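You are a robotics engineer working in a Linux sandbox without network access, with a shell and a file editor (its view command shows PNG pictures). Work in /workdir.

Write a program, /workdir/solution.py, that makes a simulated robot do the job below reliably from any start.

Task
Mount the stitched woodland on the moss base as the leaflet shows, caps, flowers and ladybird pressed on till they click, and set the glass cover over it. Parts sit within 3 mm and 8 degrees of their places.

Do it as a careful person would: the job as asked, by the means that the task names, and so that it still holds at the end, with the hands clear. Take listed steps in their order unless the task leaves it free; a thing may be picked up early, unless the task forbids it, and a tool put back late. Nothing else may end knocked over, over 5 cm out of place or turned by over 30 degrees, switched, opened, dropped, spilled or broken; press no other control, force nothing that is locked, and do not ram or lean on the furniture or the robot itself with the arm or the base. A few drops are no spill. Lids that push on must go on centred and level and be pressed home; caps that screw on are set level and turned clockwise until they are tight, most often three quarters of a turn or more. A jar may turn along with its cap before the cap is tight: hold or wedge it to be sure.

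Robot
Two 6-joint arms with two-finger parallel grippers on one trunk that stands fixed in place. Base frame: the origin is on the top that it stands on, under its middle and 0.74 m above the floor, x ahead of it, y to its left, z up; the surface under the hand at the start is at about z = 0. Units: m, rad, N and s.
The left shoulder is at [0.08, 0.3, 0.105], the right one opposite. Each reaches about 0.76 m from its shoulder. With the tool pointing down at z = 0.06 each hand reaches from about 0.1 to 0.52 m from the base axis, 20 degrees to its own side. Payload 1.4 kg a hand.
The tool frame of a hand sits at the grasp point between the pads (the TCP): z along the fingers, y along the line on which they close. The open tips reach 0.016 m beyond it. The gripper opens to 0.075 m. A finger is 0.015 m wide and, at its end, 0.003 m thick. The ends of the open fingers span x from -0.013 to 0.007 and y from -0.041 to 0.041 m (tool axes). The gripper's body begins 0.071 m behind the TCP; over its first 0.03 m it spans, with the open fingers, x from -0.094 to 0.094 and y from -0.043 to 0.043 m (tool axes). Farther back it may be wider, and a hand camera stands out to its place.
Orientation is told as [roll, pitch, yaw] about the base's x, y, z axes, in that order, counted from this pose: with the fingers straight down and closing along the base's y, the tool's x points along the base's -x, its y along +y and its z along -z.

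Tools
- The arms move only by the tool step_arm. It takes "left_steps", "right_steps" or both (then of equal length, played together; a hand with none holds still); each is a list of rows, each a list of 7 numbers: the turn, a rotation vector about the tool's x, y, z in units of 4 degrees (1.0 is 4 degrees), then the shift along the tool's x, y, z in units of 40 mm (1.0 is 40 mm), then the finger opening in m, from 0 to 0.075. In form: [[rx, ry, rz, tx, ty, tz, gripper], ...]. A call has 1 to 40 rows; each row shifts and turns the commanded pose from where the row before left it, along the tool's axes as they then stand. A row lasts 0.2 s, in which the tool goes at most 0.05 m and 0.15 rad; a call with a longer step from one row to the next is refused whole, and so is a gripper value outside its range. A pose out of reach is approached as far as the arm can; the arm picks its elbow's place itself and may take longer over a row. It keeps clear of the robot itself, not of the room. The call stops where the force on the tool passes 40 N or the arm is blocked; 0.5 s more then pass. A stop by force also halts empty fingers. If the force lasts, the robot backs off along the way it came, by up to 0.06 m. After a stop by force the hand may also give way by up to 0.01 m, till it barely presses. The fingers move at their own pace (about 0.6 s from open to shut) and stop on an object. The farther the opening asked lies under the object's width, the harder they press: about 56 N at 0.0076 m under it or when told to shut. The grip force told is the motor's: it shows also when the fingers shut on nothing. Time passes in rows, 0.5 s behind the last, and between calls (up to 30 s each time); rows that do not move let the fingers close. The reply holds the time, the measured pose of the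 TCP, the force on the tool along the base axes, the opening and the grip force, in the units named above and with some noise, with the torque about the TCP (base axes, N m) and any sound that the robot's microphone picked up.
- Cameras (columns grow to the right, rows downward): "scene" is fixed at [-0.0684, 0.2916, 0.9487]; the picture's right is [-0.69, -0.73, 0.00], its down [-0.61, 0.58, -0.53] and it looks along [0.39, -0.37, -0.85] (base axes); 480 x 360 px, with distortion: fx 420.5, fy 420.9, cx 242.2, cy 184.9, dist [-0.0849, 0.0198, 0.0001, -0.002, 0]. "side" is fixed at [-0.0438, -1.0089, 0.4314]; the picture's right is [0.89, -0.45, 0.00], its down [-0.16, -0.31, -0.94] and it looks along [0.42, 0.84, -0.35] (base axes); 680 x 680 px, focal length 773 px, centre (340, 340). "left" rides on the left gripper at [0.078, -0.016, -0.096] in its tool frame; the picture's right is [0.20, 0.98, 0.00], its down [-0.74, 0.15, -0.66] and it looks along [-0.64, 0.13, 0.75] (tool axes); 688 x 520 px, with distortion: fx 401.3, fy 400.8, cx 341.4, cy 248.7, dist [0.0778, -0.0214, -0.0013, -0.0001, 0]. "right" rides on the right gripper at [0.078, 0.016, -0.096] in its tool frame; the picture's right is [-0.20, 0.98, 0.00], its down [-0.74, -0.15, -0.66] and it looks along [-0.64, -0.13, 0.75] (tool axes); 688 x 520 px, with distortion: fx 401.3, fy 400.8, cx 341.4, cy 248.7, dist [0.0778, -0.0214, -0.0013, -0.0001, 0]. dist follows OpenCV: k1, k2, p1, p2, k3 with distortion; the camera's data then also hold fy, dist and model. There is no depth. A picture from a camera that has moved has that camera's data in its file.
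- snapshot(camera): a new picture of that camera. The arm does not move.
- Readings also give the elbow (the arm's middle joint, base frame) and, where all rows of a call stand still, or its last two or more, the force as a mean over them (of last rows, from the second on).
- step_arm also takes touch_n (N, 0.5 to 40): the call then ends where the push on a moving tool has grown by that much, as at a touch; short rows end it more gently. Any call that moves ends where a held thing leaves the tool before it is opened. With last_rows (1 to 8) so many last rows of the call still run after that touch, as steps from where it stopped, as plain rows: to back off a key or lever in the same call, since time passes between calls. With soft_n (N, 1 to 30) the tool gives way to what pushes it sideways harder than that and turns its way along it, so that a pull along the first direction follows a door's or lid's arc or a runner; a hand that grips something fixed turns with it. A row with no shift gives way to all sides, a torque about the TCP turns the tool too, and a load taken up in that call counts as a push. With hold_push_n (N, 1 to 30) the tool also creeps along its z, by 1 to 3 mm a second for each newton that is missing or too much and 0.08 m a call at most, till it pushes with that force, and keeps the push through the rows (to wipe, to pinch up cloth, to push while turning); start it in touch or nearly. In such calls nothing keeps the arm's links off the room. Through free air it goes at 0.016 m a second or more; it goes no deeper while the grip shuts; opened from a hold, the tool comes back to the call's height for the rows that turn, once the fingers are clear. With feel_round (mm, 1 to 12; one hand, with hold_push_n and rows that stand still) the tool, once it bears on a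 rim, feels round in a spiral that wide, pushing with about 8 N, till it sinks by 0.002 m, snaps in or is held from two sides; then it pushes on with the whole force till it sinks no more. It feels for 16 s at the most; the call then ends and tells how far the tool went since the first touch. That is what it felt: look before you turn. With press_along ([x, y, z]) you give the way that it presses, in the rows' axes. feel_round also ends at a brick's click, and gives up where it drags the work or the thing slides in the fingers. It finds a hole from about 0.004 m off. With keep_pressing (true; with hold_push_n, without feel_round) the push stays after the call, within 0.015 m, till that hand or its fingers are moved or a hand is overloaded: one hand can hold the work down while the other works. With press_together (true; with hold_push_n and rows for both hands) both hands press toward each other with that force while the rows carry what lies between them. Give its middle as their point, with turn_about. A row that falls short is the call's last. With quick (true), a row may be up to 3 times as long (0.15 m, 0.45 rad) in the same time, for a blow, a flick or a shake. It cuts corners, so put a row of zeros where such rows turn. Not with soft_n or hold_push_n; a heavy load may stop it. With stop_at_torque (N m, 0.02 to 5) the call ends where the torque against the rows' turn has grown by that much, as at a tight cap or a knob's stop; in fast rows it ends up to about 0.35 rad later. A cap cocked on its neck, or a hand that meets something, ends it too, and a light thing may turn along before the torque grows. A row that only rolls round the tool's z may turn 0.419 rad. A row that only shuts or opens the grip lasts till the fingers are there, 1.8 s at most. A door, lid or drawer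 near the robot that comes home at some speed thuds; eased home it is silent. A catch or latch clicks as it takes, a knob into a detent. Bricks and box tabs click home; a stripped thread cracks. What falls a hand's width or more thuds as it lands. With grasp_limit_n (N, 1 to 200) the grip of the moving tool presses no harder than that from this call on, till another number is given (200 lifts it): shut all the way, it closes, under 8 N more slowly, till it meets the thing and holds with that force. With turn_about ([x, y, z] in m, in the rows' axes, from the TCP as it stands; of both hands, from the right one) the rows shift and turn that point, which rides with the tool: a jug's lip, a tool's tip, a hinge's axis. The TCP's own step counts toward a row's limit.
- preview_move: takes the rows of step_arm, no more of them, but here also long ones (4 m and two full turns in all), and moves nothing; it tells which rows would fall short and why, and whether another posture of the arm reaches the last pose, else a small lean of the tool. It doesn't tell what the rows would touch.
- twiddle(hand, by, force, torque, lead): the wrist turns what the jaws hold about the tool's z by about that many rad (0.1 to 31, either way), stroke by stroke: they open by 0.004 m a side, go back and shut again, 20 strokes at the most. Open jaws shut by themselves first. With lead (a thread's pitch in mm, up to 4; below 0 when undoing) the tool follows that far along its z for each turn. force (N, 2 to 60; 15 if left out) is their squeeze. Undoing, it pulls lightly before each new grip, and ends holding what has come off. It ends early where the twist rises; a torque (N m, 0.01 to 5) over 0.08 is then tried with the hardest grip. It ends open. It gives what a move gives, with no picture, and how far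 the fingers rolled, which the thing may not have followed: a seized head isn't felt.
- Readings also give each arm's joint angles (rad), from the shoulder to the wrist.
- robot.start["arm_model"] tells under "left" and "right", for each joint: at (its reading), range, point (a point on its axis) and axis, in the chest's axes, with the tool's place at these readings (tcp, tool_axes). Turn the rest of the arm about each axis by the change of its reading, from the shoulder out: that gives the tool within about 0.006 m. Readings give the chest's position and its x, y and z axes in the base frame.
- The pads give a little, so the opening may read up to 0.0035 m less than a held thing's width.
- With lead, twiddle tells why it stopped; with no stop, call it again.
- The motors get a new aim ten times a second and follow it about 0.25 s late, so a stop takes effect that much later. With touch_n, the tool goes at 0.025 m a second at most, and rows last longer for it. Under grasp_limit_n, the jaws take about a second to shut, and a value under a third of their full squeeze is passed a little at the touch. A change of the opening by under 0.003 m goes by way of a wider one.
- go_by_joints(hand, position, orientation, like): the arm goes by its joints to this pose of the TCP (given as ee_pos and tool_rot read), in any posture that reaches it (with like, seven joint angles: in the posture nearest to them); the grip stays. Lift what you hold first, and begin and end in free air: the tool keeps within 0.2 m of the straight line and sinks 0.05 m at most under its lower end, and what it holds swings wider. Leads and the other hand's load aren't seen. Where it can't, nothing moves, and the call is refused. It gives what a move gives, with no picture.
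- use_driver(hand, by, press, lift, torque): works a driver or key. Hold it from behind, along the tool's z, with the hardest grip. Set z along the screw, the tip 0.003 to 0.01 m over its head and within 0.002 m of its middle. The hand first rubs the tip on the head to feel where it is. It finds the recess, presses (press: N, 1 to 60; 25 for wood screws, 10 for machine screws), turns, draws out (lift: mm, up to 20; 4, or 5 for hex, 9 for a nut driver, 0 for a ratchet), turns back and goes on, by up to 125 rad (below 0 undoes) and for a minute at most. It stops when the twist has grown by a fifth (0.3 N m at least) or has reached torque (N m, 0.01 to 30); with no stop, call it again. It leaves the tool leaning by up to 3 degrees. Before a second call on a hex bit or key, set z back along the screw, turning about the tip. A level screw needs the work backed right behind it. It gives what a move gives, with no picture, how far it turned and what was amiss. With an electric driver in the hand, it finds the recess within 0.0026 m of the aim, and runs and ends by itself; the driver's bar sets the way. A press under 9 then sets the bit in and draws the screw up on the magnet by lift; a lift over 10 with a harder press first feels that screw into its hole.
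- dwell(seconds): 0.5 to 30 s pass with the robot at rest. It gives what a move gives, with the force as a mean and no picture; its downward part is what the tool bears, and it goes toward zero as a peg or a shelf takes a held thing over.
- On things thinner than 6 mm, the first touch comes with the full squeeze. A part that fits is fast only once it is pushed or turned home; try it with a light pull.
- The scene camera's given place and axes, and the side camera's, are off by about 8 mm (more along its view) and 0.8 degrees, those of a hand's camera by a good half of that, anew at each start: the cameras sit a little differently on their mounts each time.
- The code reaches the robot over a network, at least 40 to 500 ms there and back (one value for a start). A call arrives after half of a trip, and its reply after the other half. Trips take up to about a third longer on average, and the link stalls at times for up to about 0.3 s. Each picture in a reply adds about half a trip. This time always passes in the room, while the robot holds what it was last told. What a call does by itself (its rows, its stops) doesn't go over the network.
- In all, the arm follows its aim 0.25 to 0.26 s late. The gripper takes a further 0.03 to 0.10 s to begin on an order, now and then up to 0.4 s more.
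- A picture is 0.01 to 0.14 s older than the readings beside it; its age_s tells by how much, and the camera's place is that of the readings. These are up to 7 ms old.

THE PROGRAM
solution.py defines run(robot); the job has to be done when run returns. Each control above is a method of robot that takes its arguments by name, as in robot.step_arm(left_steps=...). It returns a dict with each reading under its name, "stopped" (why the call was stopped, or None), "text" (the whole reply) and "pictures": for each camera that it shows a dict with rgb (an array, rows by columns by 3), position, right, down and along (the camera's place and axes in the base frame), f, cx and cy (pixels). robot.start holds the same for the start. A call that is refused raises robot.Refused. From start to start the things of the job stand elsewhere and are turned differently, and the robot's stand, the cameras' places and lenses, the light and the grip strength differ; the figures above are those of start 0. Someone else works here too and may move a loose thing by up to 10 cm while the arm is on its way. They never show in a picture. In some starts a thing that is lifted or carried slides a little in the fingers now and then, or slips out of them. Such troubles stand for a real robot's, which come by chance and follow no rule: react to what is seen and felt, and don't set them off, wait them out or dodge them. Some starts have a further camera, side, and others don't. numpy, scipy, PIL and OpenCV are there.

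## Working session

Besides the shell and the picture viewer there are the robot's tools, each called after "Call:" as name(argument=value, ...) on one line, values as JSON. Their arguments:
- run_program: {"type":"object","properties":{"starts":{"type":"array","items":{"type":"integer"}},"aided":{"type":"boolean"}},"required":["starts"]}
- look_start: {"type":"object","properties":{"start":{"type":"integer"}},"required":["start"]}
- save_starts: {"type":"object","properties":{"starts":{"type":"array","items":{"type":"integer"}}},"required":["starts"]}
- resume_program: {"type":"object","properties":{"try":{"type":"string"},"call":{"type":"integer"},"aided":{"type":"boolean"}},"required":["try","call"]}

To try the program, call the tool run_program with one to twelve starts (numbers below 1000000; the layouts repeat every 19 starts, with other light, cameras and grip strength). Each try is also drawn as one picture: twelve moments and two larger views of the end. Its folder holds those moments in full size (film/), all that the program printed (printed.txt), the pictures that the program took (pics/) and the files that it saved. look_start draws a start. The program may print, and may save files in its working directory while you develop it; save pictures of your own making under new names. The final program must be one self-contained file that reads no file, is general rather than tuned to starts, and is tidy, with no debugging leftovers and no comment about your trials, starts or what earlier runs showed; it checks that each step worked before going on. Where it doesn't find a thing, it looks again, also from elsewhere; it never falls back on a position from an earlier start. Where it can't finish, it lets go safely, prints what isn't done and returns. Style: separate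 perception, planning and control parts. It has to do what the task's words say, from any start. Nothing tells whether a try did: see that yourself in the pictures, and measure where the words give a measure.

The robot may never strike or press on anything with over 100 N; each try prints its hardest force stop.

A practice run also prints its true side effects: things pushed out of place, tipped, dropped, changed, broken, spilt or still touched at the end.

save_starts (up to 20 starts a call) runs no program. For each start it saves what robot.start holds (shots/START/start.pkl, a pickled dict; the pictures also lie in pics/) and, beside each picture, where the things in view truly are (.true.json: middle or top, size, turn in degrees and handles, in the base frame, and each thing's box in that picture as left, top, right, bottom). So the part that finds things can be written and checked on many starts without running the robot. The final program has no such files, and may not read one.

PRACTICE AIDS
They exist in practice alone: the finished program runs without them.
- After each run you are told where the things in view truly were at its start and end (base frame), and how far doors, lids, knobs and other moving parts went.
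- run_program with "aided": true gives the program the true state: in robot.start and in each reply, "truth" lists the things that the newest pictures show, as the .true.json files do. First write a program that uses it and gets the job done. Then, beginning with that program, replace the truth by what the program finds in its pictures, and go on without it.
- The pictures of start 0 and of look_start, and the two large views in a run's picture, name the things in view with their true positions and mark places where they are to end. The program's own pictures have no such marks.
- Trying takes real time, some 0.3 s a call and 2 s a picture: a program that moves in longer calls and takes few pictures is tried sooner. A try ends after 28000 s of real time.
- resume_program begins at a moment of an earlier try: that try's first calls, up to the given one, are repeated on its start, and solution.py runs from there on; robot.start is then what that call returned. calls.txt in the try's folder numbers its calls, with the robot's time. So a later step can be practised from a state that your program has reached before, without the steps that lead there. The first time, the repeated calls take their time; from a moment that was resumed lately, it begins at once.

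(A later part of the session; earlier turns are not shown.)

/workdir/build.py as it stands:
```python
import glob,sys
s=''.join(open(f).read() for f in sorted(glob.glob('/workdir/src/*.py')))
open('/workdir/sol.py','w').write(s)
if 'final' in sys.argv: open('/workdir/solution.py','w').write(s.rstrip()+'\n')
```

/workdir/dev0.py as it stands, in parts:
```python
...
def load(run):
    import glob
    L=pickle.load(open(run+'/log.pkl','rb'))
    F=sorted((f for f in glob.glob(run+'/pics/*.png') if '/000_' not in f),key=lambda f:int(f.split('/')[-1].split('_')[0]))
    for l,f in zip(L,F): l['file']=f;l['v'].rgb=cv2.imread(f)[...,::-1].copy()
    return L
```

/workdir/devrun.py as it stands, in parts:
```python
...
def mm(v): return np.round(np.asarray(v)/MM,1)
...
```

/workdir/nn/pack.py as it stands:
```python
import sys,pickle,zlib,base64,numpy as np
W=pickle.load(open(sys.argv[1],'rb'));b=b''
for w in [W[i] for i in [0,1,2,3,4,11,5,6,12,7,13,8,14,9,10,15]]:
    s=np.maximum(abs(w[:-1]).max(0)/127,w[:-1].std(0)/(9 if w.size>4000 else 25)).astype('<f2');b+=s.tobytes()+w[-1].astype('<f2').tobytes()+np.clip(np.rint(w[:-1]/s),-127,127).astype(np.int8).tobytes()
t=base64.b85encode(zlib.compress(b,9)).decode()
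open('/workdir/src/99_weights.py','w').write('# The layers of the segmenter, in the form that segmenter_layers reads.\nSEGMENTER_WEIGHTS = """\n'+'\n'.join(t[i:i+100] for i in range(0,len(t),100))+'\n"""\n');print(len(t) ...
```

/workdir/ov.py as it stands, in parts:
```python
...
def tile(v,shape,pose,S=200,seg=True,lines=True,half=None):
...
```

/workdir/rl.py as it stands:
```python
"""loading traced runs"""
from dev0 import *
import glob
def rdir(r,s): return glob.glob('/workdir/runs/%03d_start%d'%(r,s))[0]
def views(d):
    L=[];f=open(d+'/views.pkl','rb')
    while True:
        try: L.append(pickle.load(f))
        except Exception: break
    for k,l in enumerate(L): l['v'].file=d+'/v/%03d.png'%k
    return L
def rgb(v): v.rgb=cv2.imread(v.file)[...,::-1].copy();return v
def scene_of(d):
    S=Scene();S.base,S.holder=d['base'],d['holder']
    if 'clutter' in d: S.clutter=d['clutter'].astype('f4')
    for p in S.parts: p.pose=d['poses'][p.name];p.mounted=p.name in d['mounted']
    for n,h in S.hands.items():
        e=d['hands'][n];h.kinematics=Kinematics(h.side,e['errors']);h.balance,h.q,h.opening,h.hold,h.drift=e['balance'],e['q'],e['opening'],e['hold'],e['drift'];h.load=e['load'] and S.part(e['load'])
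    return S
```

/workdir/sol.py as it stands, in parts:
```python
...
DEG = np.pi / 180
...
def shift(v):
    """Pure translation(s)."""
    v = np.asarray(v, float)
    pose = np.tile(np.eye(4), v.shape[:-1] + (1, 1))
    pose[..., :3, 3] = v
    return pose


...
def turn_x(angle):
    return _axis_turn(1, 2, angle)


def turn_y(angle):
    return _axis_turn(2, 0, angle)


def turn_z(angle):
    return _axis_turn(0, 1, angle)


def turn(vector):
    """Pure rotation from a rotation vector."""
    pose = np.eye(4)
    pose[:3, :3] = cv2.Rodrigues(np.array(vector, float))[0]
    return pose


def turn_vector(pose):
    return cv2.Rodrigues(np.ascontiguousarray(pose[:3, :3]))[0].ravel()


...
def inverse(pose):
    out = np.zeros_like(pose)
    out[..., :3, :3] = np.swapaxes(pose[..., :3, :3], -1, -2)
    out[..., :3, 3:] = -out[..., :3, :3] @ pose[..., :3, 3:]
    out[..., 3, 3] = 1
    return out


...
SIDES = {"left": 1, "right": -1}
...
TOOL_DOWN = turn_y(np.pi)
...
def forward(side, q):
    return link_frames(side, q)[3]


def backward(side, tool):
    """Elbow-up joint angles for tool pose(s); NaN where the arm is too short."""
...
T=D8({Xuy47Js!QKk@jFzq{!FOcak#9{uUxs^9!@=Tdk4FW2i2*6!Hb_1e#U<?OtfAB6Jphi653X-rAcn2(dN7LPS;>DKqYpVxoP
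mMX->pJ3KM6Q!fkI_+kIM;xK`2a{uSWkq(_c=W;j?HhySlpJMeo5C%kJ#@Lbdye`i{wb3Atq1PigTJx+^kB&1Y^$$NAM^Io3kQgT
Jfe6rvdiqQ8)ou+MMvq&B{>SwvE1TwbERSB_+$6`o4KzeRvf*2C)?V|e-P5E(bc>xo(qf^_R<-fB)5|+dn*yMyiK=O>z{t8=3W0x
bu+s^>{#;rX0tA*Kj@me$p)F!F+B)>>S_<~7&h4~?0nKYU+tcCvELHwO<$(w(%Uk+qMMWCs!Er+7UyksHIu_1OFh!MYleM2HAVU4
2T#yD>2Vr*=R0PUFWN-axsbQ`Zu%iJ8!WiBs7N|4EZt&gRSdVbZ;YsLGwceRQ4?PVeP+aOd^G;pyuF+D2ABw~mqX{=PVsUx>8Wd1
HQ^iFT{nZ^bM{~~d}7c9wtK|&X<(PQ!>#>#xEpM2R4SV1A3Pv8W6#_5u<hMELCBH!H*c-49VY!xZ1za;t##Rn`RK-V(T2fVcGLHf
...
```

```bash
cd /workdir; tail -2 tmp/train3.log; grep -v "travel\| look " runs/013_start0/trace.txt | head -150 | cut -c1-210
```

```text
11750 2723 0.2049
12000 2784 0.2004
   0    0.0     0  > survey 
  60  100.0     2   > calibrate 
  90  178.4    19   > seek ['inner acorn', 'outer acorn', 'snail']
 116  292.8    42    = [('inner acorn', '[478.7 -72.   -0.1] r[ 1.6 -4.9 -4. ]'), ('outer acorn', '[111.4 -29.9  -0.6] r[ 3.9  1.3 12.3]'), ('snail', '[512.4 138.6   0.4] r[   2.    -0.1 -115.3]')]
 116  292.8    43  missing ['tall stalk', 'cover']
 116  292.8    44  plan inner acorn cost 1.3 right 19/21/-10 pick 
 116  292.8    44  > pick ('right', 'inner acorn', '[478.7 -72.   -0.1] r[ 1.6 -4.9 -4. ]')
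 120  311.9    44   > close_on ('right', 'inner acorn', '19/21/-10')
 121  314.9    44    glide right miss [0.2 1.6 3.8] F[ 0.2 -0.6  2.5] w32.0 
 123  317.7    44    settle right miss [-0.6 -0.  -1.3]
 124  318.6    44    = F[ 0.4 -0.4  1.6] w18.0
 125  320.8    44   glide right miss [-0.2 -0.2 -2.5] F[-0.9 -0.5 -3.1] w18.0 
 126  320.8    44   measure_load right 0.44 hold-grip [ 0.3 -0.1 -0.5] r[-1.4  0.5  0.2]
 126  320.8    44  plan inner acorn cost 0.8 right 19/21/-10 
 126  320.8    44  > mount ('right', 'inner acorn')
 126  320.8    44   > carry_over right
 127  326.5    44   > post_observer 
 129  334.3    45   anchored right True drift@base [0.9 1.2 0.9] r[ 0.1 -0.1 -0.4]
 130  334.3    45   anchored left True drift@base [-0.2 -0.7  0.4] r[-0.1 -0.1  0.1]
 130  334.3    45   measure_load right 0.47 hold-grip [ 0.8 -1.2  0. ] r[-6.  -0.9  1.1]
 130  334.3    45   measure offset [-1.3 -2.1 26.3] tilt 4.9
 131  336.9    45   glide right miss [-2.   3.6  1.3] F[ 1.1 -0.4  1.2] w18.0 
 132  336.9    45   anchored right True drift@base [0.7 1.3 1.1] r[-0.  -0.  -0.4]
 133  336.9    46   anchored left True drift@base [-0.3 -0.6  0.4] r[-0.1 -0.1  0.1]
 133  336.9    46   measure_load right 0.49 hold-grip [ 0.6 -1.4  0.4] r[-6.1  0.6  1.1]
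 133  336.9    46   measure offset [-4.3 -2.4 17. ] tilt 1.4
 140  347.2    46   settle right miss [-1.4  2.1 -0.9]
 141  349.3    46   glide right miss [-1.   2.6  7.4] F[2.  2.4 4.3] w18.0 
 142  349.3    46   anchored right True drift@base [0.5 0.8 0.9] r[-0.  -0.  -0.3]
 143  349.3    46   anchored left True drift@base [-0.5 -0.3  0.6] r[-0.1 -0.1  0.1]
 143  349.3    46   measure_load right 0.49 hold-grip [ 0.4 -1.4  0.4] r[-6.2 -0.2  1. ]
 143  349.3    46   measure offset [-3.7 -1.3 12.4] tilt 1.3
 144  351.5    46   glide right miss [-1.3  2.1 -1.3] F[-3.3 -2.5 -1.4] w18.0 
 145  351.5    47   anchored right True drift@base [-0.2  0.6  1. ] r[ 0.1  0.  -0.2]
 146  351.5    47   anchored left True drift@base [-0.5 -0.2  0.5] r[-0.1 -0.1  0.1]
 146  351.5    47   measure_load right 0.46 hold-grip [ 0.5 -1.4  0.2] r[-5.7  0.6  1. ]
 146  351.5    47   measure offset [-2.5 -2.2 15.2] tilt 0.9
 153  361.9    47   settle right miss [-1.6  1.5  0.5]
 154  363.9    47   glide right miss [-1.6  2.5  7.4] F[1.7 1.8 3.8] w18.0 
 155  363.9    47   anchored right True drift@base [-0.1  0.6  1. ] r[ 0.1 -0.1 -0.2]
 156  363.9    48   anchored left True drift@base [-1.   0.3  0.4] r[-0.1 -0.1  0.2]
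 156  363.9    48   measure_load right 0.46 hold-grip [ 0.4 -1.4  0.3] r[-6.  -0.2  1. ]
 156  363.9    48   measure offset [-3.1 -1.3 12.5] tilt 1.0
 157  366.0    48   glide right miss [-2.2  3.4 -0.2] F[-3.5 -1.9 -2.5] w18.0 
 158  366.0    48   anchored right True drift@base [-0.3  0.5  1.2] r[ 0.1 -0.  -0.1]
 159  366.0    48   anchored left True drift@base [-0.8  0.3  0.3] r[-0.1 -0.1  0.2]
 159  366.0    48   measure_load right 0.44 hold-grip [ 0.4 -1.4  0.6] r[-5.9  0.7  0.7]
 159  366.0    48   measure offset [-3.5 -2.8 15.8] tilt 1.0
 166  376.4    48   settle right miss [-1.2  1.2 -0. ]
 167  378.4    48   glide right miss [-0.4  0.2  1.6] F[2.3 1.7 0.5] w17.7 
 168  380.8    48   glide right miss [-1.6  0.7 -0.3] F[ 1.7 -0.7 17.9] w17.7 [ -0.  -0. -15.]
 169  380.8    49   anchored right True drift@base [0.7 1.9 2.1] r[ 0.2  0.  -0.5]
 170  380.8    49   anchored left True drift@base [-0.8  0.1  0.2] r[-0.1 -0.1  0.2]
 170  380.8    49   measure_load right 0.20 hold-grip [ 0.1 -1.5  0.7] r[-6.8  1.5  1.1]
 170  380.8    49   measure offset [ 0.  -0.4  0.6] tilt 1.2
 170  380.8    49   > let_go right
 173  386.0    49    glide right miss [-2.2  2.3  0.5] F[ 0.1 -1.1 -2.4] w32.0 
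 174  386.0    49   anchored right True drift@base [0.3 0.8 0.7] r[-0.  -0.1 -0.3]
 175  386.0    50   anchored left True drift@base [-0.8  0.1  0.2] r[-0.1 -0.1  0.2]
 175  386.0    50   > check_seated 
 175  386.0    50    = [-0.3  0.7 -0.2] r[ 1.   0.7 -0. ]
 175  386.0    50  plan outer acorn cost 1.1 right 19/22/0 pick 
 175  386.0    50  > pick ('right', 'outer acorn', '[111.4 -29.9  -0.6] r[ 3.9  1.3 12.3]')
 179  400.7    51   > close_on ('right', 'outer acorn', '19/22/0')
 180  403.7    51    glide right miss [-2.3  3.1  1.3] F[ 1.8 -0.5  2.9] w32.0 
 187  413.2    51    settle right miss [-1.8  0.1  0.7]
 188  414.2    51    = F[-0.2  0.4  0.7] w18.0
 189  416.4    51   glide right miss [-0.   2.4  0.5] F[ 0.9  0.5 -3. ] w18.0 
 190  416.4    51   measure_load right 0.60 hold-grip [ 0.3 -0.4  2.1] r[ 0.9  2.8 -0.2]
 190  416.4    51  plan outer acorn cost 0.6 right 19/24/-3 
 190  416.4    51  > mount ('right', 'outer acorn')
 190  416.4    51   > carry_over right
 191  423.9    51   > post_observer 
 193  431.8    51   anchored right True drift@base [-0.2  1.4  0. ] r[ 0.1 -0.3 -0.2]
 194  431.8    51   anchored left True drift@base [-0.9 -0.8  0.2] r[-0.1 -0.3  0.2]
 194  431.8    52   measure_load right 0.43 hold-grip [ 2.5  0.1 -0.9] r[ 0.1  3.9 -0.1]
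 194  431.8    52   measure offset [-4.9 -2.5 29.5] tilt 1.1
 195  434.3    52   glide right miss [-0.6  2.   0.7] F[1.5 1.9 0.6] w18.0 
 196  434.3    52   anchored right True drift@base [-0.4  0.9 -0.1] r[-0.1 -0.2 -0.2]
 197  434.3    52   anchored left True drift@base [-1.1 -0.8  0.3] r[-0.1 -0.3  0.2]
 197  434.3    52   measure_load right 0.44 hold-grip [ 2.  -0.2  0.1] r[-0.2  4.6 -0.4]
 197  434.3    52   measure offset [-2.8 -0.6 15.9] tilt 0.8
 204  444.6    52   settle right miss [-1.2  1.4  0.3]
 205  446.7    52   glide right miss [-0.9  0.2  0.5] F[-0.4 -0.5  1.1] w18.0 
 206  448.9    52   glide right miss [-0.8  0.4 -1.6] F[ 0.7  0.6 17.2] w18.0 [ -0.  -0. -15.]
 207  448.9    52   anchored right True drift@base [0.3 1.9 0.8] r[-0.1 -0.1 -0.5]
 208  448.9    53   anchored left True drift@base [-1.3 -1.   0.6] r[ 0.1 -0.2  0.3]
 208  448.9    53   measure_load right 0.30 hold-grip [-1.4 -0.5  2.6] r[  0.9 -11.4  -0. ]
 208  448.9    53   measure offset [-1.8  9.4 -2.2] tilt 16.1
 209  452.4    53   glide right miss [ 4.4  3.8 -7.7] F[-4.2 -0.7 -5.2] w18.0 
 210  452.4    53   anchored right True drift@base [ 1.3  3.  -3.6] r[2.5 1.  1.3]
 211  452.4    54   anchored left True drift@base [ 1.6 -0.6 -4. ] r[1.8 0.7 1.5]
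 211  452.4    54   measure_load right 0.34 hold-grip [-2.2 -0.3  2. ] r[ -0.3 -18.5  -0.3]
 211  452.4    54   measure offset [-3.5 10.7  2. ] tilt 11.6
 218  462.9    54   settle right miss [-0.9  0.6 -0.1]
 219  466.3    54   glide right miss [-3.   3.3 -1. ] F[-4.2 -1.5 -0.3] w18.0 
 220  468.4    54   glide right miss [-0.1  4.1 -1.9] F[-3.9  0.  14. ] w18.0 [ -0.  -0. -15.]
 221  468.4    54   anchored right True drift@base [3.6 2.  2.2] r[ 0.  -0.2  2.1]
 222  468.4    54   anchored left False drift@base [ 1.6 -0.6 -4. ] r[1.8 0.7 1.5]
 222  468.4    54   measure_load right 0.45 hold-grip [-2.6 -0.5  2. ] r[  1.8 -25.1   0.4]
 222  468.4    54   measure offset [-1.2  2.4  7.1] tilt 5.0
 223  471.1    54   glide right miss [-2.5  3.8 -1.5] F[-4.  -1.9 -0.3] w18.0 
 224  471.1    54   anchored right True drift@base [2.4 4.6 1.1] r[ 0.8 -0.1  2.2]
 225  471.1    55   anchored left False drift@base [ 1.6 -0.6 -4. ] r[1.8 0.7 1.5]
 225  471.1    55   measure_load right 0.45 hold-grip [-2.6 -0.7  1.8] r[  2.4 -29.2   0.6]
 225  471.1    55   measure offset [-5.3  2.  12.7] tilt 5.3
 232  481.4    55   settle right miss [0.1 0.9 0.4]
 233  483.5    55   glide right miss [-1.6  3.7  0.9] F[-4.5 -0.8  1.8] w18.0 
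 234  485.9    55   glide right miss [-0.   4.1  2.8] F[ 2.1  1.5 20.1] w18.0 [ -0.  -0. -15.]
 235  485.9    55   anchored right True drift@base [3.8 2.  3.1] r[ 0.1 -0.3  2. ]
 236  485.9    55   anchored left False drift@base [ 1.6 -0.6 -4. ] r[1.8 0.7 1.5]
 236  485.9    55   measure_load right 0.46 hold-grip [-2.4 -0.7  1.5] r[  3.1 -28.8   0.6]
 236  485.9    55   measure offset [-3.1 -3.   6.1] tilt 0.7
 236  485.9    55   X mount Trouble out of the right hand's reach
 236  485.9    55  > recover out of the right hand's reach
 236  485.9    55  plan outer acorn cost 0.8 right 19/24/29 
 236  485.9    55  > mount ('right', 'outer acorn')
 236  485.9    55   > carry_over right
 238  501.6    55   > post_observer 
 240  507.9    56   anchored right True drift@base [4.2 2.  0.1] r[0. 0. 2.]
 241  507.9    56   anchored left True drift@base [ 3.7 -0.2  1. ] r[0.  0.1 2.1]
 241  507.9    56   measure_load right 0.54 hold-grip [-1.6 -0.8  0.1] r[  1.3 -27.5   0. ]
 241  507.9    56   measure offset [ 3.2  1.3 28.9] tilt 2.6
 242  510.4    56   glide right miss [-2.8  3.1 -0. ] F[-0.5 -0.5  2.1] w18.0 
 243  510.4    56   anchored right True drift@base [ 5.8  3.  -0.1] r[0.1 0.1 1.7]
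 244  510.4    57   anchored left True drift@base [ 3.8 -0.1  0.9] r[-0.   0.1  2.2]
 244  510.4    57   measure_load right 0.50 hold-grip [-0.7 -0.9 -0.2] r[  1.2 -20.3  -0. ]
 244  510.4    57   measure offset [-5.3 -2.6 16.4] tilt 7.3
 251  520.6    57   settle right miss [-0.9  0.6  0.8]
 252  523.0    57   glide right miss [-3.7  3.9  4. ] F[-3.5 -4.1  4.1] w18.0 
 253  525.7    57   glide right miss [-4.4  2.7  3.7] F[ 0.1 -3.2 22.4] w18.0 [ -0.  -0. -15.]
 254  525.7    57   anchored right True drift@base [3.1 3.6 5.7] r[0.6 0.6 2. ]
 255  525.7    57   anchored left True drift@base [3.5 0.  0.5] r[-0.   0.   2.2]
 255  525.7    57   measure_load right 0.56 hold-grip [ 2.  -0.6 -1.1] r[-0.3 -1.6  0. ]
 255  525.7    57   measure offset [-14.9  -3.5  12. ] tilt 19.9
 256  529.8    57   glide right miss [-4.5  5.6  2. ] F[-3.5 -2.8  1.2] w18.0 
 257  529.8    58   anchored right True drift@base [5.  2.5 0.8] r[0.1 0.3 1.7]
 258  529.8    58   anchored left True drift@base [ 3.3 -0.   0.7] r[-0.   0.1  2.2]
 258  529.8    58   measure_load right 0.53 hold-grip [ 2.3 -0.7 -0.9] r[-1.1  4.7  0.2]
 258  529.8    58   measure offset [-7.1 -6.1 13.5] tilt 7.3
 265  540.2    58   settle right miss [-1.2  3.2  1.3]
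 265  540.2    58   X mount Trouble out of the right hand's reach
 265  540.2    58  > recover out of the right hand's reach
 265  540.2    58  plan outer acorn cost 0.8 right 19/21/-5 
 265  540.2    58  > mount ('right', 'outer acorn')
 265  540.2    58   > carry_over right
 267  555.0    58   > post_observer 
 269  562.6    59   anchored right True drift@base [4.4 3.1 0.2] r[ 0.2 -0.3  1.7]
 270  562.6    59   anchored left False drift@base [0. 0. 0.] r[0. 0. 0.]
 270  562.6    59   measure_load right 0.40 hold-grip [ 1.4 -0.2  0.8] r[-0.1  5.4  0.1]
```

View /workdir/runs/013_start3/film.png

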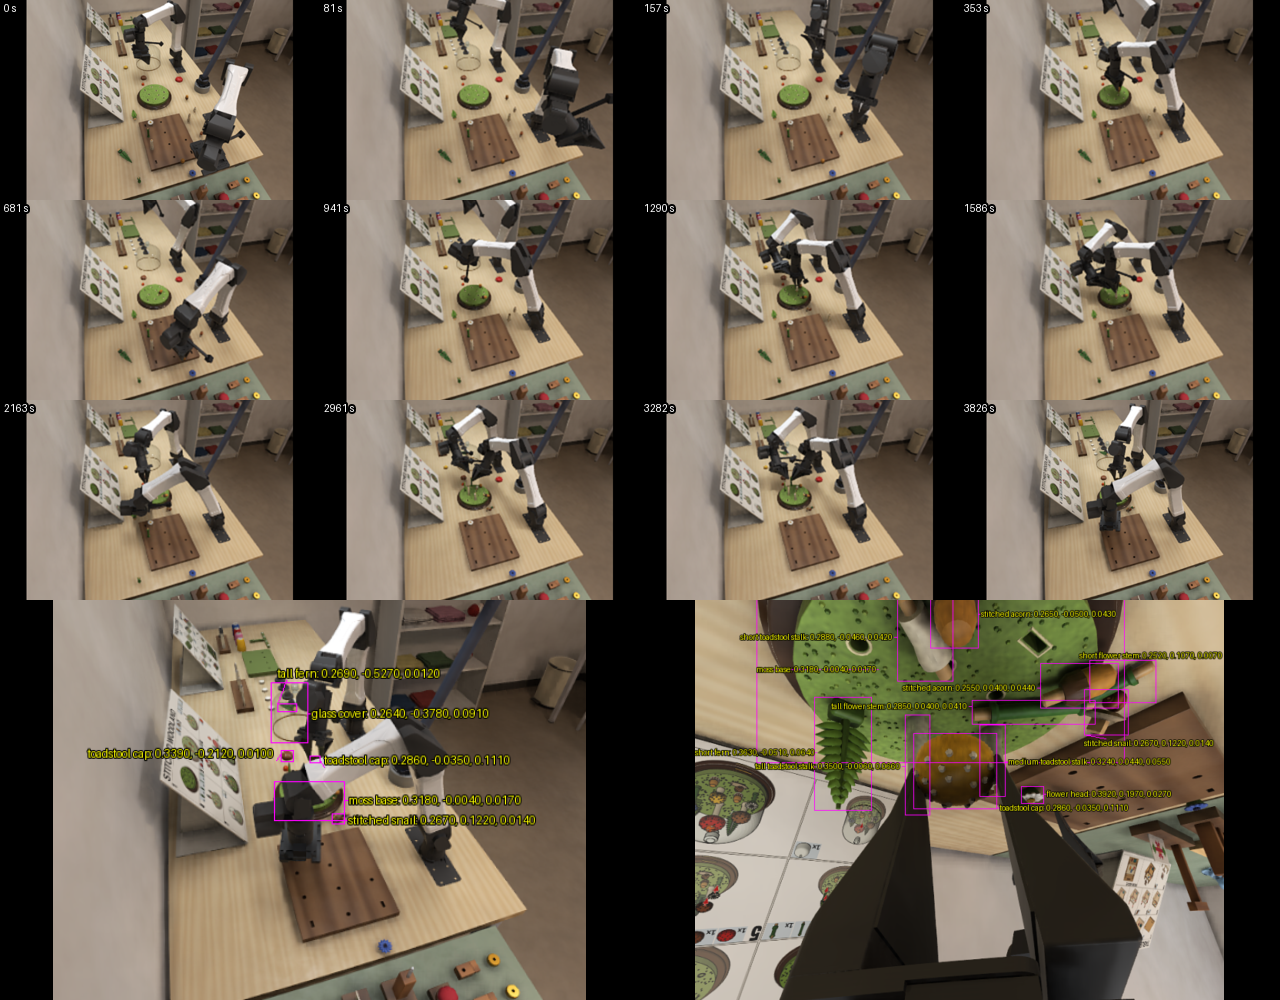

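```bash
cd /workdir && python3 nn/pack.py nn/w3.pkl; python3 build.py
cat > t_aim.py <<'E'
from rl import *
def rot(rpy): return turn_z(rpy[2])@turn_y(rpy[1])@turn_x(rpy[0])@TOOL_DOWN
def series(d):
    C=pickle.load(open(d+'/end.pkl','rb'))['calls'];T={};O=[]
    for n,k,a,r in C:
        for h,s in SIDES.items():
            m=backward(s,shift(r[h+'_ee_pos'])@rot(r[h+'_tool_rot']))
            if k=='go_by_joints' and a['hand']==h: T[h]=shift(a['position'])@rot(a['orientation']);O.append((n,h,backward(s,T[h][None]),m,r,'G'))
            elif h+'_steps' in a and T.get(h) is not None:
                A=[]
                for row in np.array(a[h+'_steps']): T[h]=T[h]@shift(row[3:6]*.04)@turn(row[:3]*4*DEG);A.append(T[h])
                O.append((n,h,backward(s,np.array(A)),m,r,''))
                if r['stopped'] or 'out of reach' in r['text']: T[h]=None
    return O
if __name__=='__main__':
    O=series(rdir(13,0));last={}
    for n,h,A,m,r,k in O:
        if (k or 115<n<170) and h=='right':
            print(n,k,len(A),'trail',mm(A[-1]-m),'daim',mm(A[-1]-last.get(h,(0,0))[0]),'dq',mm(m-last.get(h,(0,0))[1]))
        last[h]=A[-1],m
    print(O[3][4]['text'])
E
python3 t_aim.py
```

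```text
144742Traceback (most recent call last):
  File "/workdir/t_aim.py", line 19, in <module>
    print(n,k,len(A),'trail',mm(A[-1]-m),'daim',mm(A[-1]-last.get(h,(0,0))[0]),'dq',mm(m-last.get(h,(0,0))[1]))
                             ^^
NameError: name 'mm' is not defined. Did you mean: 'MM'?
```

```bash
cd /workdir && cat >> rl.py <<'E'
def mm(v): return np.round(np.asarray(v)/MM,1)
def ps(T): return '%s r%s'%(mm(T[:3,3]),np.round(turn_vector(T)/DEG,1))
E
python3 t_aim.py
```

```text
8 G 1 trail [ 1.4 -0.4 -1.4  1.4 -1.8  2.4] daim [   8.1  -59.9 1239.2 1418.7   17.2   10.7] dq [   6.7  -59.4 1240.5 1417.3   19.     8.3]
117  1 trail [-4.2 12.4  5.4  3.   9.8  3. ] daim [ 0.  0. -0.  0. -0.  0.] dq [-4.5  3.6  0.3  2.9  2.9  2.6]
119  29 trail [  0.1  26.1 -18.8  11.5   9.5   5.1] daim [1418.6  639.9 -410.4   16.8  523.7  375. ] dq [1414.3  626.2 -386.1    8.4  524.   372.9]
121  11 trail [  3.1  18.2  20.7 -18.3   5.    7.3] daim [  19.3   30.8  100.9 -132.1    1.1   20.8] dq [  16.4   38.8   61.3 -102.3    5.6   18.6]
122  4 trail [  2.3  25.4   2.7  -5.8 -12.5   1.3] daim [ -0.3   8.6  -7.2   4.8 -20.9  -0.7] dq [ 0.5  1.4 10.8 -7.7 -3.4  5.3]
123  4 trail [  1.4  18.6   1.   -3.  -10.8   1.4] daim [-0.2 -3.8 -0.3  0.6 -7.9 -0.1] dq [ 0.7  3.   1.4 -2.2 -9.7 -0.3]
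124  1 trail [-0.8 18.8  0.6 -1.9 -4.8 -0.6] daim [0. 0. 0. 0. 0. 0.] dq [ 2.1 -0.3  0.4 -1.1 -6.   2. ]
125  8 trail [  0.1 -28.3 -13.2   5.7  -5.6   0.9] daim [   0.2  -48.5 -110.   109.9    1.5    0.1] dq [ -0.7  -1.3 -96.2 102.2   2.4  -1.4]
127  23 trail [ -3.5 -22.1  17.  -11.   -5.1  -3.2] daim [ 159.5 -605.6  809.6 -165.  -113.2  872.5] dq [ 163.2 -611.9  779.3 -148.2 -113.7  876.6]
131  6 trail [ -1.8  15.   16.9 -14.7 -14.5  -2.6] daim [ 61.4  55.4  20.4 -34.3 -97.3  48.6] dq [ 59.7  18.4  20.6 -30.7 -87.9  48. ]
134  4 trail [-12.8  16.7  11.7  -9.8  -9.3  -2.4] daim [-15.7   9.6  -3.4   1.4   1.2   0.5] dq [-4.7  7.9  1.7 -3.5 -4.   0.3]
135  4 trail [-15.3  12.    8.6   7.2  -7.1  -5. ] daim [-1.7 -1.7 -1.2 19.2  0.9  0.2] dq [ 0.8  3.1  1.9  2.2 -1.3  2.8]
136  4 trail [-14.5 -19.9   9.5   2.3  -7.1  -6.2] daim [  0.5 -34.3  -0.9  -0.7   0.7   0.5] dq [-0.3 -2.4 -1.7  4.2  0.7  1.7]
137  4 trail [-15.1 -18.2   8.8 -12.5  -6.5  -5.4] daim [ -0.8   2.   -0.9 -14.7   0.7   0.6] dq [-0.2  0.3 -0.3  0.   0.  -0.2]
138  4 trail [-14.4 -16.5   7.4 -10.7  -5.5  -6.1] daim [ 0.1  1.8 -0.9 -4.8  0.6  0.5] dq [-0.7  0.1  0.5 -6.5 -0.3  1.2]
139  4 trail [-14.6 -14.6   6.1  -9.2  -4.9  -5.7] daim [-0.   1.6 -0.7  1.1  0.6  0.6] dq [ 0.2 -0.2  0.6 -0.4 -0.   0.2]
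140  4 trail [-14.7 -12.6   4.8  -7.3  -4.2  -6.3] daim [ 0.   1.5 -0.6  0.9  0.5  0.6] dq [ 0.2 -0.6  0.7 -1.  -0.2  1.2]
141  7 trail [-10.4 -11.1  28.3 -30.8 -12.  -15. ] daim [  7.  -34.3  70.3 -73.5 -11.6  -9.3] dq [  2.6 -35.8  46.8 -50.   -3.8  -0.5]
144  4 trail [ -9.7  12.1 -17.3  11.5 -12.4 -17. ] daim [ -0.6  41.8 -76.7  78.7  -1.6  -3.2] dq [ -1.3  18.6 -31.1  36.5  -1.3  -1.2]
147  4 trail [-14.6   9.6 -13.1   3.1 -11.2 -11.9] daim [-7.2 -1.2  1.7 -1.   1.2  6. ] dq [-2.2  1.3 -2.6  7.4 -0.   0.8]
148  4 trail [-14.8   9.7 -12.6 -10.9 -10.  -11. ] daim [  0.1  -1.    1.3 -15.7   1.1   1.2] dq [ 0.3 -1.1  0.8 -1.7 -0.1  0.3]
149  4 trail [-14.3   8.5  -9.3 -10.8  -8.9  -9.5] daim [ 0.1 -1.   1.3 -4.2  1.   1.1] dq [-0.4  0.3 -2.  -4.3 -0.1 -0.4]
150  4 trail [-14.4  16.   -9.4  -8.4  -8.   -8.8] daim [0.1 9.7 0.9 1.1 0.9 1. ] dq [ 0.2  2.3  1.1 -1.3  0.   0.2]
151  4 trail [-14.5  14.6  -9.1   9.7  -7.2  -8.1] daim [ 0.1 -1.6  1.  17.6  0.8  0.9] dq [ 0.2 -0.2  0.6 -0.4 -0.   0.2]
152  4 trail [-14.3  12.6  -7.6   8.2  -6.4  -8.1] daim [ 0.  -1.5  0.9  2.6  0.7  0.8] dq [-0.2  0.5 -0.6  4.1 -0.   0.8]
153  4 trail [-13.8  11.4  -6.5   7.   -5.9  -6.8] daim [-0.  -1.3  0.8 -0.8  0.6  0.8] dq [-0.4 -0.1 -0.3  0.4  0.1 -0.4]
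154  7 trail [-15.2 -12.3  29.5 -34.4  16.2 -18.7] daim [ -0.9 -43.3  68.1 -78.2  26.8 -13.5] dq [  0.5 -19.6  32.1 -36.7   4.8  -1.6]
157  4 trail [-12.7  10.6 -10.9   4.6   6.7 -19.3] daim [  2.   39.5 -74.   76.9  -3.   -1. ] dq [ -0.5  16.6 -33.6  37.9   6.5  -0.4]
160  4 trail [-13.8  11.   -9.6   3.5   3.6 -11.6] daim [-7.9  5.8  1.1 -0.5 -0.7  5.9] dq [-6.8  5.5 -0.2  0.5  2.4 -1.8]
161  4 trail [-12.7   9.5  -7.5   1.2   4.5 -11.8] daim [-1.5 -1.1  1.  -0.4 -0.4  1.2] dq [-2.6  0.3 -1.2  1.9 -1.2  1.3]
162  4 trail [-12.2   7.9  -6.8  -9.5   4.  -10.7] daim [  0.5  -1.    0.8 -11.5  -0.4   1.2] dq [ 0.   0.7  0.  -0.7 -0.   0. ]
163  4 trail [-12.8   7.6  -6.2 -11.    4.6  -9.2] daim [ 0.  -0.8  0.7 -2.1 -0.4  1.1] dq [ 0.6 -0.5  0.2 -0.7 -1.  -0.4]
164  4 trail [-12.3   6.6  -5.3 -10.    4.2  -8.5] daim [ 0.8 -0.8  0.6  1.1 -0.5  0.9] dq [ 0.2  0.3 -0.3  0.1 -0.   0.2]
165  4 trail [-12.5   6.6  -5.5  -7.9   3.8  -7.9] daim [-0.  -0.7  0.5  1.  -0.4  0.9] dq [ 0.2 -0.7  0.7 -1.1 -0.1  0.2]
166  4 trail [-12.4   5.7  -4.3  -7.5   3.4  -6.9] daim [-0.  -0.7  0.6  0.8 -0.4  0.8] dq [-0.2  0.2 -0.6  0.4  0.  -0.2]
167  7 trail [ -6.6 -22.8  18.5 -20.9  -7.2 -13.3] daim [  6.8 -42.8  71.1 -67.1 -19.9  -6.4] dq [  1.  -14.3  48.3 -53.8  -9.4  -0. ]
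168  9 trail [ -9.4  65.8  57.2 -10.7  28.2  -6.7] daim [  0.   96.4  60.9 -15.9  39.6   5.4] dq [  2.9   7.8  22.1 -26.1   4.3  -1.1]
clock: 13.6
left_ee_pos: [0.2413, 0.4886, 0.3323]
left_tool_rot: [0.012, -0.792, 0.796]
left_contact_force: [0.9, -0.6, 3.2]
left_mean force: [1.8, 0.03, 2.68]
left_moment: [-0.02, 0.05, 0.04]
left_width: 0.0751
left_grasp_force: 0.1
left_joint angles: [-0.799, -0.305, 0.0, 1.347, 1.309, 1.58, -0.002]
left_elbow: [0.0191, 0.257, 0.357]
right_ee_pos: [0.2423, -0.4874, 0.3319]
right_tool_rot: [-0.004, -0.79, -0.796]
right_contact_force: [1.6, 0.0, 3.0]
right_mean force: [1.7, -0.58, 3.37]
right_moment: [0.06, 0.01, 0.0]
right_width: 0.0751
right_grasp_force: 0.1
right_joint angles: [-0.799, -0.307, 0.0, 1.349, 1.309, 1.571, -0.002]
right_elbow: [0.018, -0.257, 0.357]
right joints allow a turn about the tool's z of: [2.094, -2.094]
chest position: [-0.0, -0.0, 0.1052]
chest axes: [[1.0, 0.0, 0.0], [0.0, 1.0, 0.0], [0.0, 0.0, 1.0]]
```

```bash
cd /workdir && python3 -c "import matplotlib; print(matplotlib.__version__)"; cat > plot.py <<'E'
import numpy as np,cv2
COL=[(200,0,0),(0,0,220),(0,150,0),(0,150,200),(150,0,150),(90,90,90)]
def scat(x,y,c=None,title='',size=(420,230),yl=None,xl=None):
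    W,H=size;im=np.full((H,W,3),255,np.uint8);x=np.asarray(x,float);y=np.asarray(y,float)
    xl=xl or(np.nanmin(x),np.nanmax(x)+1e-9);yl=yl or(np.nanmin(y),np.nanmax(y)+1e-9)
    px=lambda v:int(35+(W-40)*(v-xl[0])/(xl[1]-xl[0]));py=lambda v:int(H-15-(H-20)*(v-yl[0])/(yl[1]-yl[0]))
    for t in np.linspace(*yl,5): cv2.line(im,(35,py(t)),(W,py(t)),(220,)*3);cv2.putText(im,'%.3g'%t,(0,py(t)+5),0,.35,(0,0,0))
    for t in np.linspace(*xl,5): cv2.line(im,(px(t),0),(px(t),H-15),(220,)*3);cv2.putText(im,'%.3g'%t,(px(t)-18,H-3),0,.35,(0,0,0))
    for i in range(len(x)):
        if np.isfinite(x[i]+y[i]): cv2.circle(im,(px(x[i]),py(np.clip(y[i],*yl))),1,COL[0 if c is None else int(c[i])],-1)
    cv2.putText(im,title,(45,14),0,.45,(0,0,0));return im
def grid(rows,f='/workdir/v/a.png'): cv2.imwrite(f,np.vstack([np.hstack(r) for r in rows]))
E
cat > t_aim2.py <<'E'
from t_aim import *
from plot import *
R=[]
for s,h in((0,'right'),(2,'left'),(3,'left')):
    O=[o for o in series(rdir(13,s)) if o[1]==h];D=[]
    for p,o in zip(O,O[1:]):
        n,_,A,m,r,k=o;A=np.vstack([p[2][-1:],A]);dq=m-p[3];F=np.array(r[h+'_contact_force'])
        if len(A)>5 and abs(F[2])<4 and not k: D.append(np.r_[n,A[-1]-m,dq,A[-1]-A[max(0,len(A)-8)],m])
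    D=np.array(D);row=[]
    for j in range(6):
        g=(abs(D[:,7+j])>.02)&(abs(D[:,13+j])>.03)
        row.append(scat(D[g,0],D[g,1+j]/MM,D[g,13+j]>0,'s%d %s j%d trail'%(s,h,j+1),(520,170),(-40,40)))
    R.append(row)
grid(list(zip(*R)))
E
python3 t_aim2.py
```

```text
Traceback (most recent call last):
  File "<string>", line 1, in <module>
    import matplotlib; print(matplotlib.__version__)
    ^^^^^^^^^^^^^^^^^
ModuleNotFoundError: No module named 'matplotlib'
```

View /workdir/v/a.png

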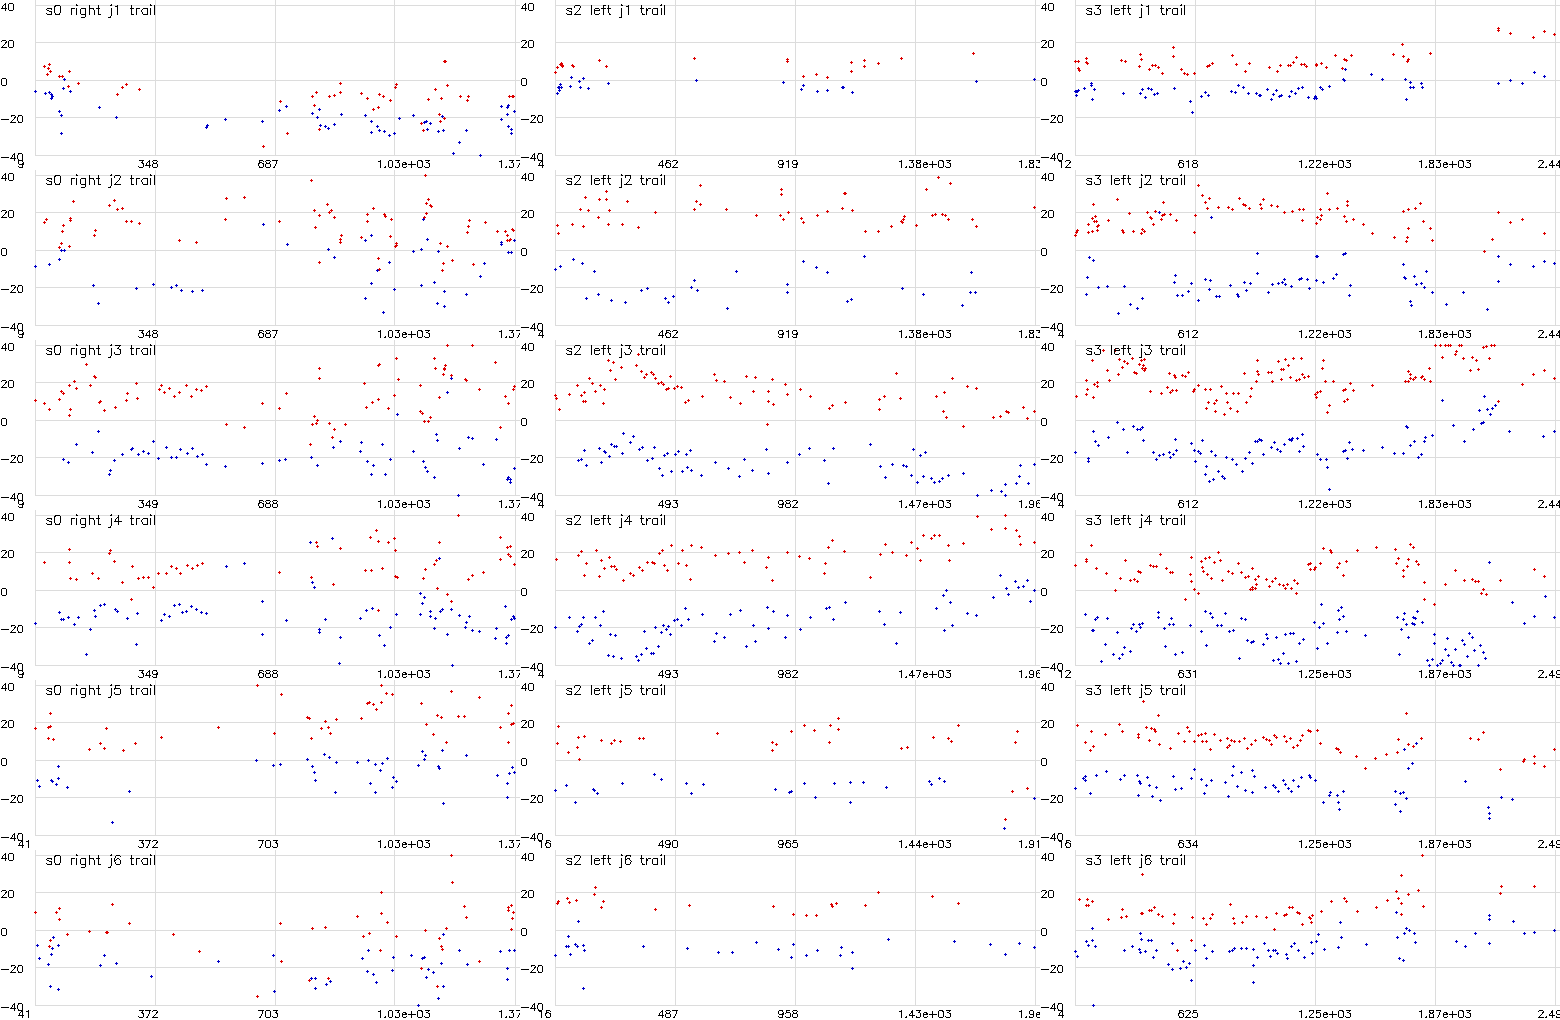

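```bash
cd /workdir && cat > t_aim3.py <<'E'
from t_aim import *
from plot import *
def J6(s,q):
    T=forward(s,q);Tm=forward(s,q+np.eye(6)*1e-4)
    return np.vstack([(Tm[:,:3,3]-T[:3,3]).T,np.array([turn_vector(t@inverse(T)) for t in Tm]).T])/1e-4
K=np.array([80,80,80,10,10,10.])
if __name__=='__main__':
  R=[]
  for s,h in((0,'right'),(3,'left')):
    O=[o for o in series(rdir(13,s)) if o[1]==h];D=[]
    for p,o in zip(O,O[1:]):
        n,_,A,m,r,k=o;A=np.vstack([p[2][-1:],A]);dq=m-p[3];F=np.array(r.get(h+'_mean force',r[h+'_contact_force']))
        tau=-J6(SIDES[h],m).T@np.r_[F,r[h+'_moment']]
        D.append(np.r_[n,A[-1]-m,tau,h+'_mean force' in r])
    D=np.array(D);print(D[:,13].mean())
    R.append([scat(D[:,1+j]/MM,D[:,7+j],D[:,13],'s%d %s j%d tau vs trail'%(s,h,j+1),(300,170),(-.06*K[j],.06*K[j]),(-60,60)) for j in range(6)])
    R.append([scat(D[:,0],(D[:,1+j]-D[:,7+j]/K[j])/MM,D[:,13],'trail - tau/K',(500,170),(-40,40)) for j in range(6)])
  grid(list(zip(*R)))
E
python3 t_aim3.py
```

```text
0.3285198555956679
0.14563106796116504
```

View /workdir/v/a.png

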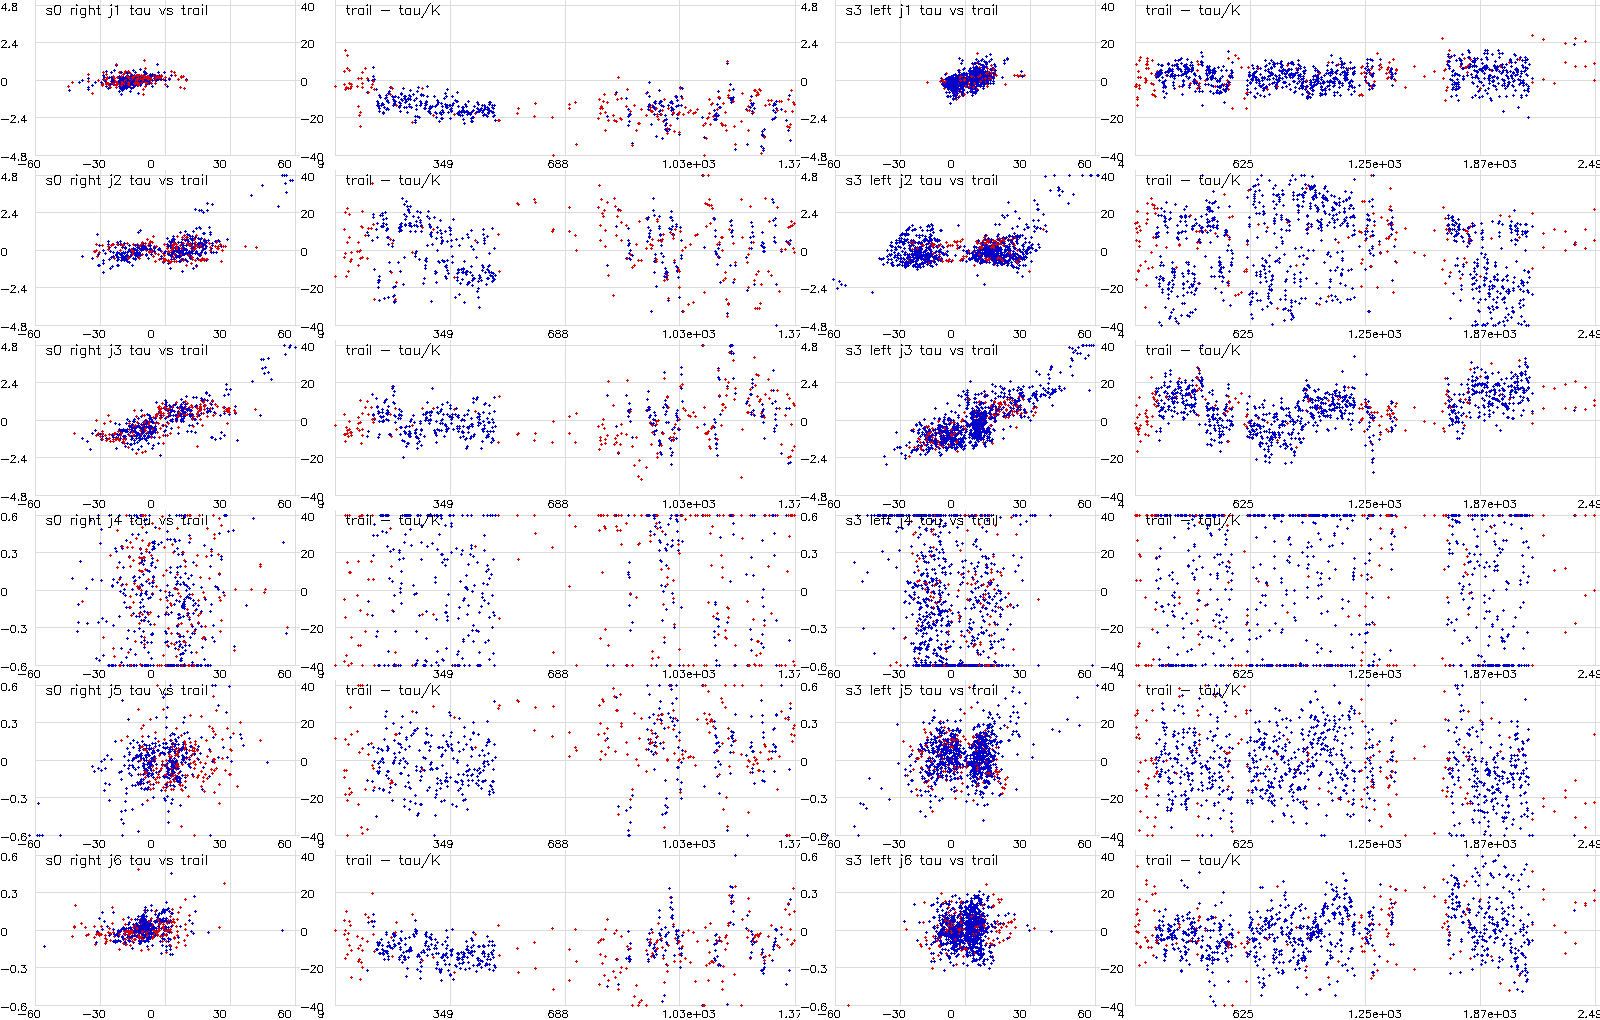

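```bash
cd /workdir && sed -n 118,124p runs/013_start0/calls.txt | cut -c1-400; ls runs/013_start0; cat > t_aim4.py <<'E'
from t_aim import *
from plot import *
FORTH=Arm.TRAIL_FORTH;BACK=Arm.TRAIL_BACK
R=[]
for s,h in((0,'right'),(0,'left'),(2,'left'),(2,'right'),(3,'left'),(3,'right')):
    O=[o for o in series(rdir(13,s)) if o[1]==h];D=[];rows=0
    print(s,h,[o[0] for o in O if o[5]])
    for p,o in zip(O,O[1:]):
        n,_,A,m,r,k=o;rows+=len(A);A=np.vstack([p[2][-1:],A]);d=A[-1]-A[max(0,len(A)-9)]
        if len(A)>14 and not k and abs(d[:3]).min()>.02:
            lead=np.where(d>0,FORTH,BACK)*(abs(d)>.02)
            Ta,Tm=forward(SIDES[h],A[-1]),forward(SIDES[h],m+lead)
            D.append(np.r_[rows,Ta[:3,3]-Tm[:3,3],turn_vector(Ta@inverse(Tm))])
    D=np.array(D);c=np.repeat([0,1,2],len(D))
    R.append([scat(np.tile(D[:,0],3),D[:,1+3*j:4+3*j].T.ravel()/MM,c,'s%d %s %s'%(s,h,'pos rot'.split()[j]),(750,170),(-20-10*j,20+10*j)) for j in range(2)])
grid(R)
E
python3 t_aim4.py
```

```text
118 305.4 s step_arm
119 311.9 s step_arm
120 311.9 s snapshot
121 314.9 s step_arm
122 316.3 s step_arm
123 317.7 s step_arm
124 318.6 s step_arm
calls.txt
end.pkl
film
film.png
pics
printed.txt
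solution.py
trace.txt
v
views.pkl
0 right [8]
0 left [3]
2 left [3]
2 right [8, 881]
3 left [3, 384, 1218]
3 right [8]
```

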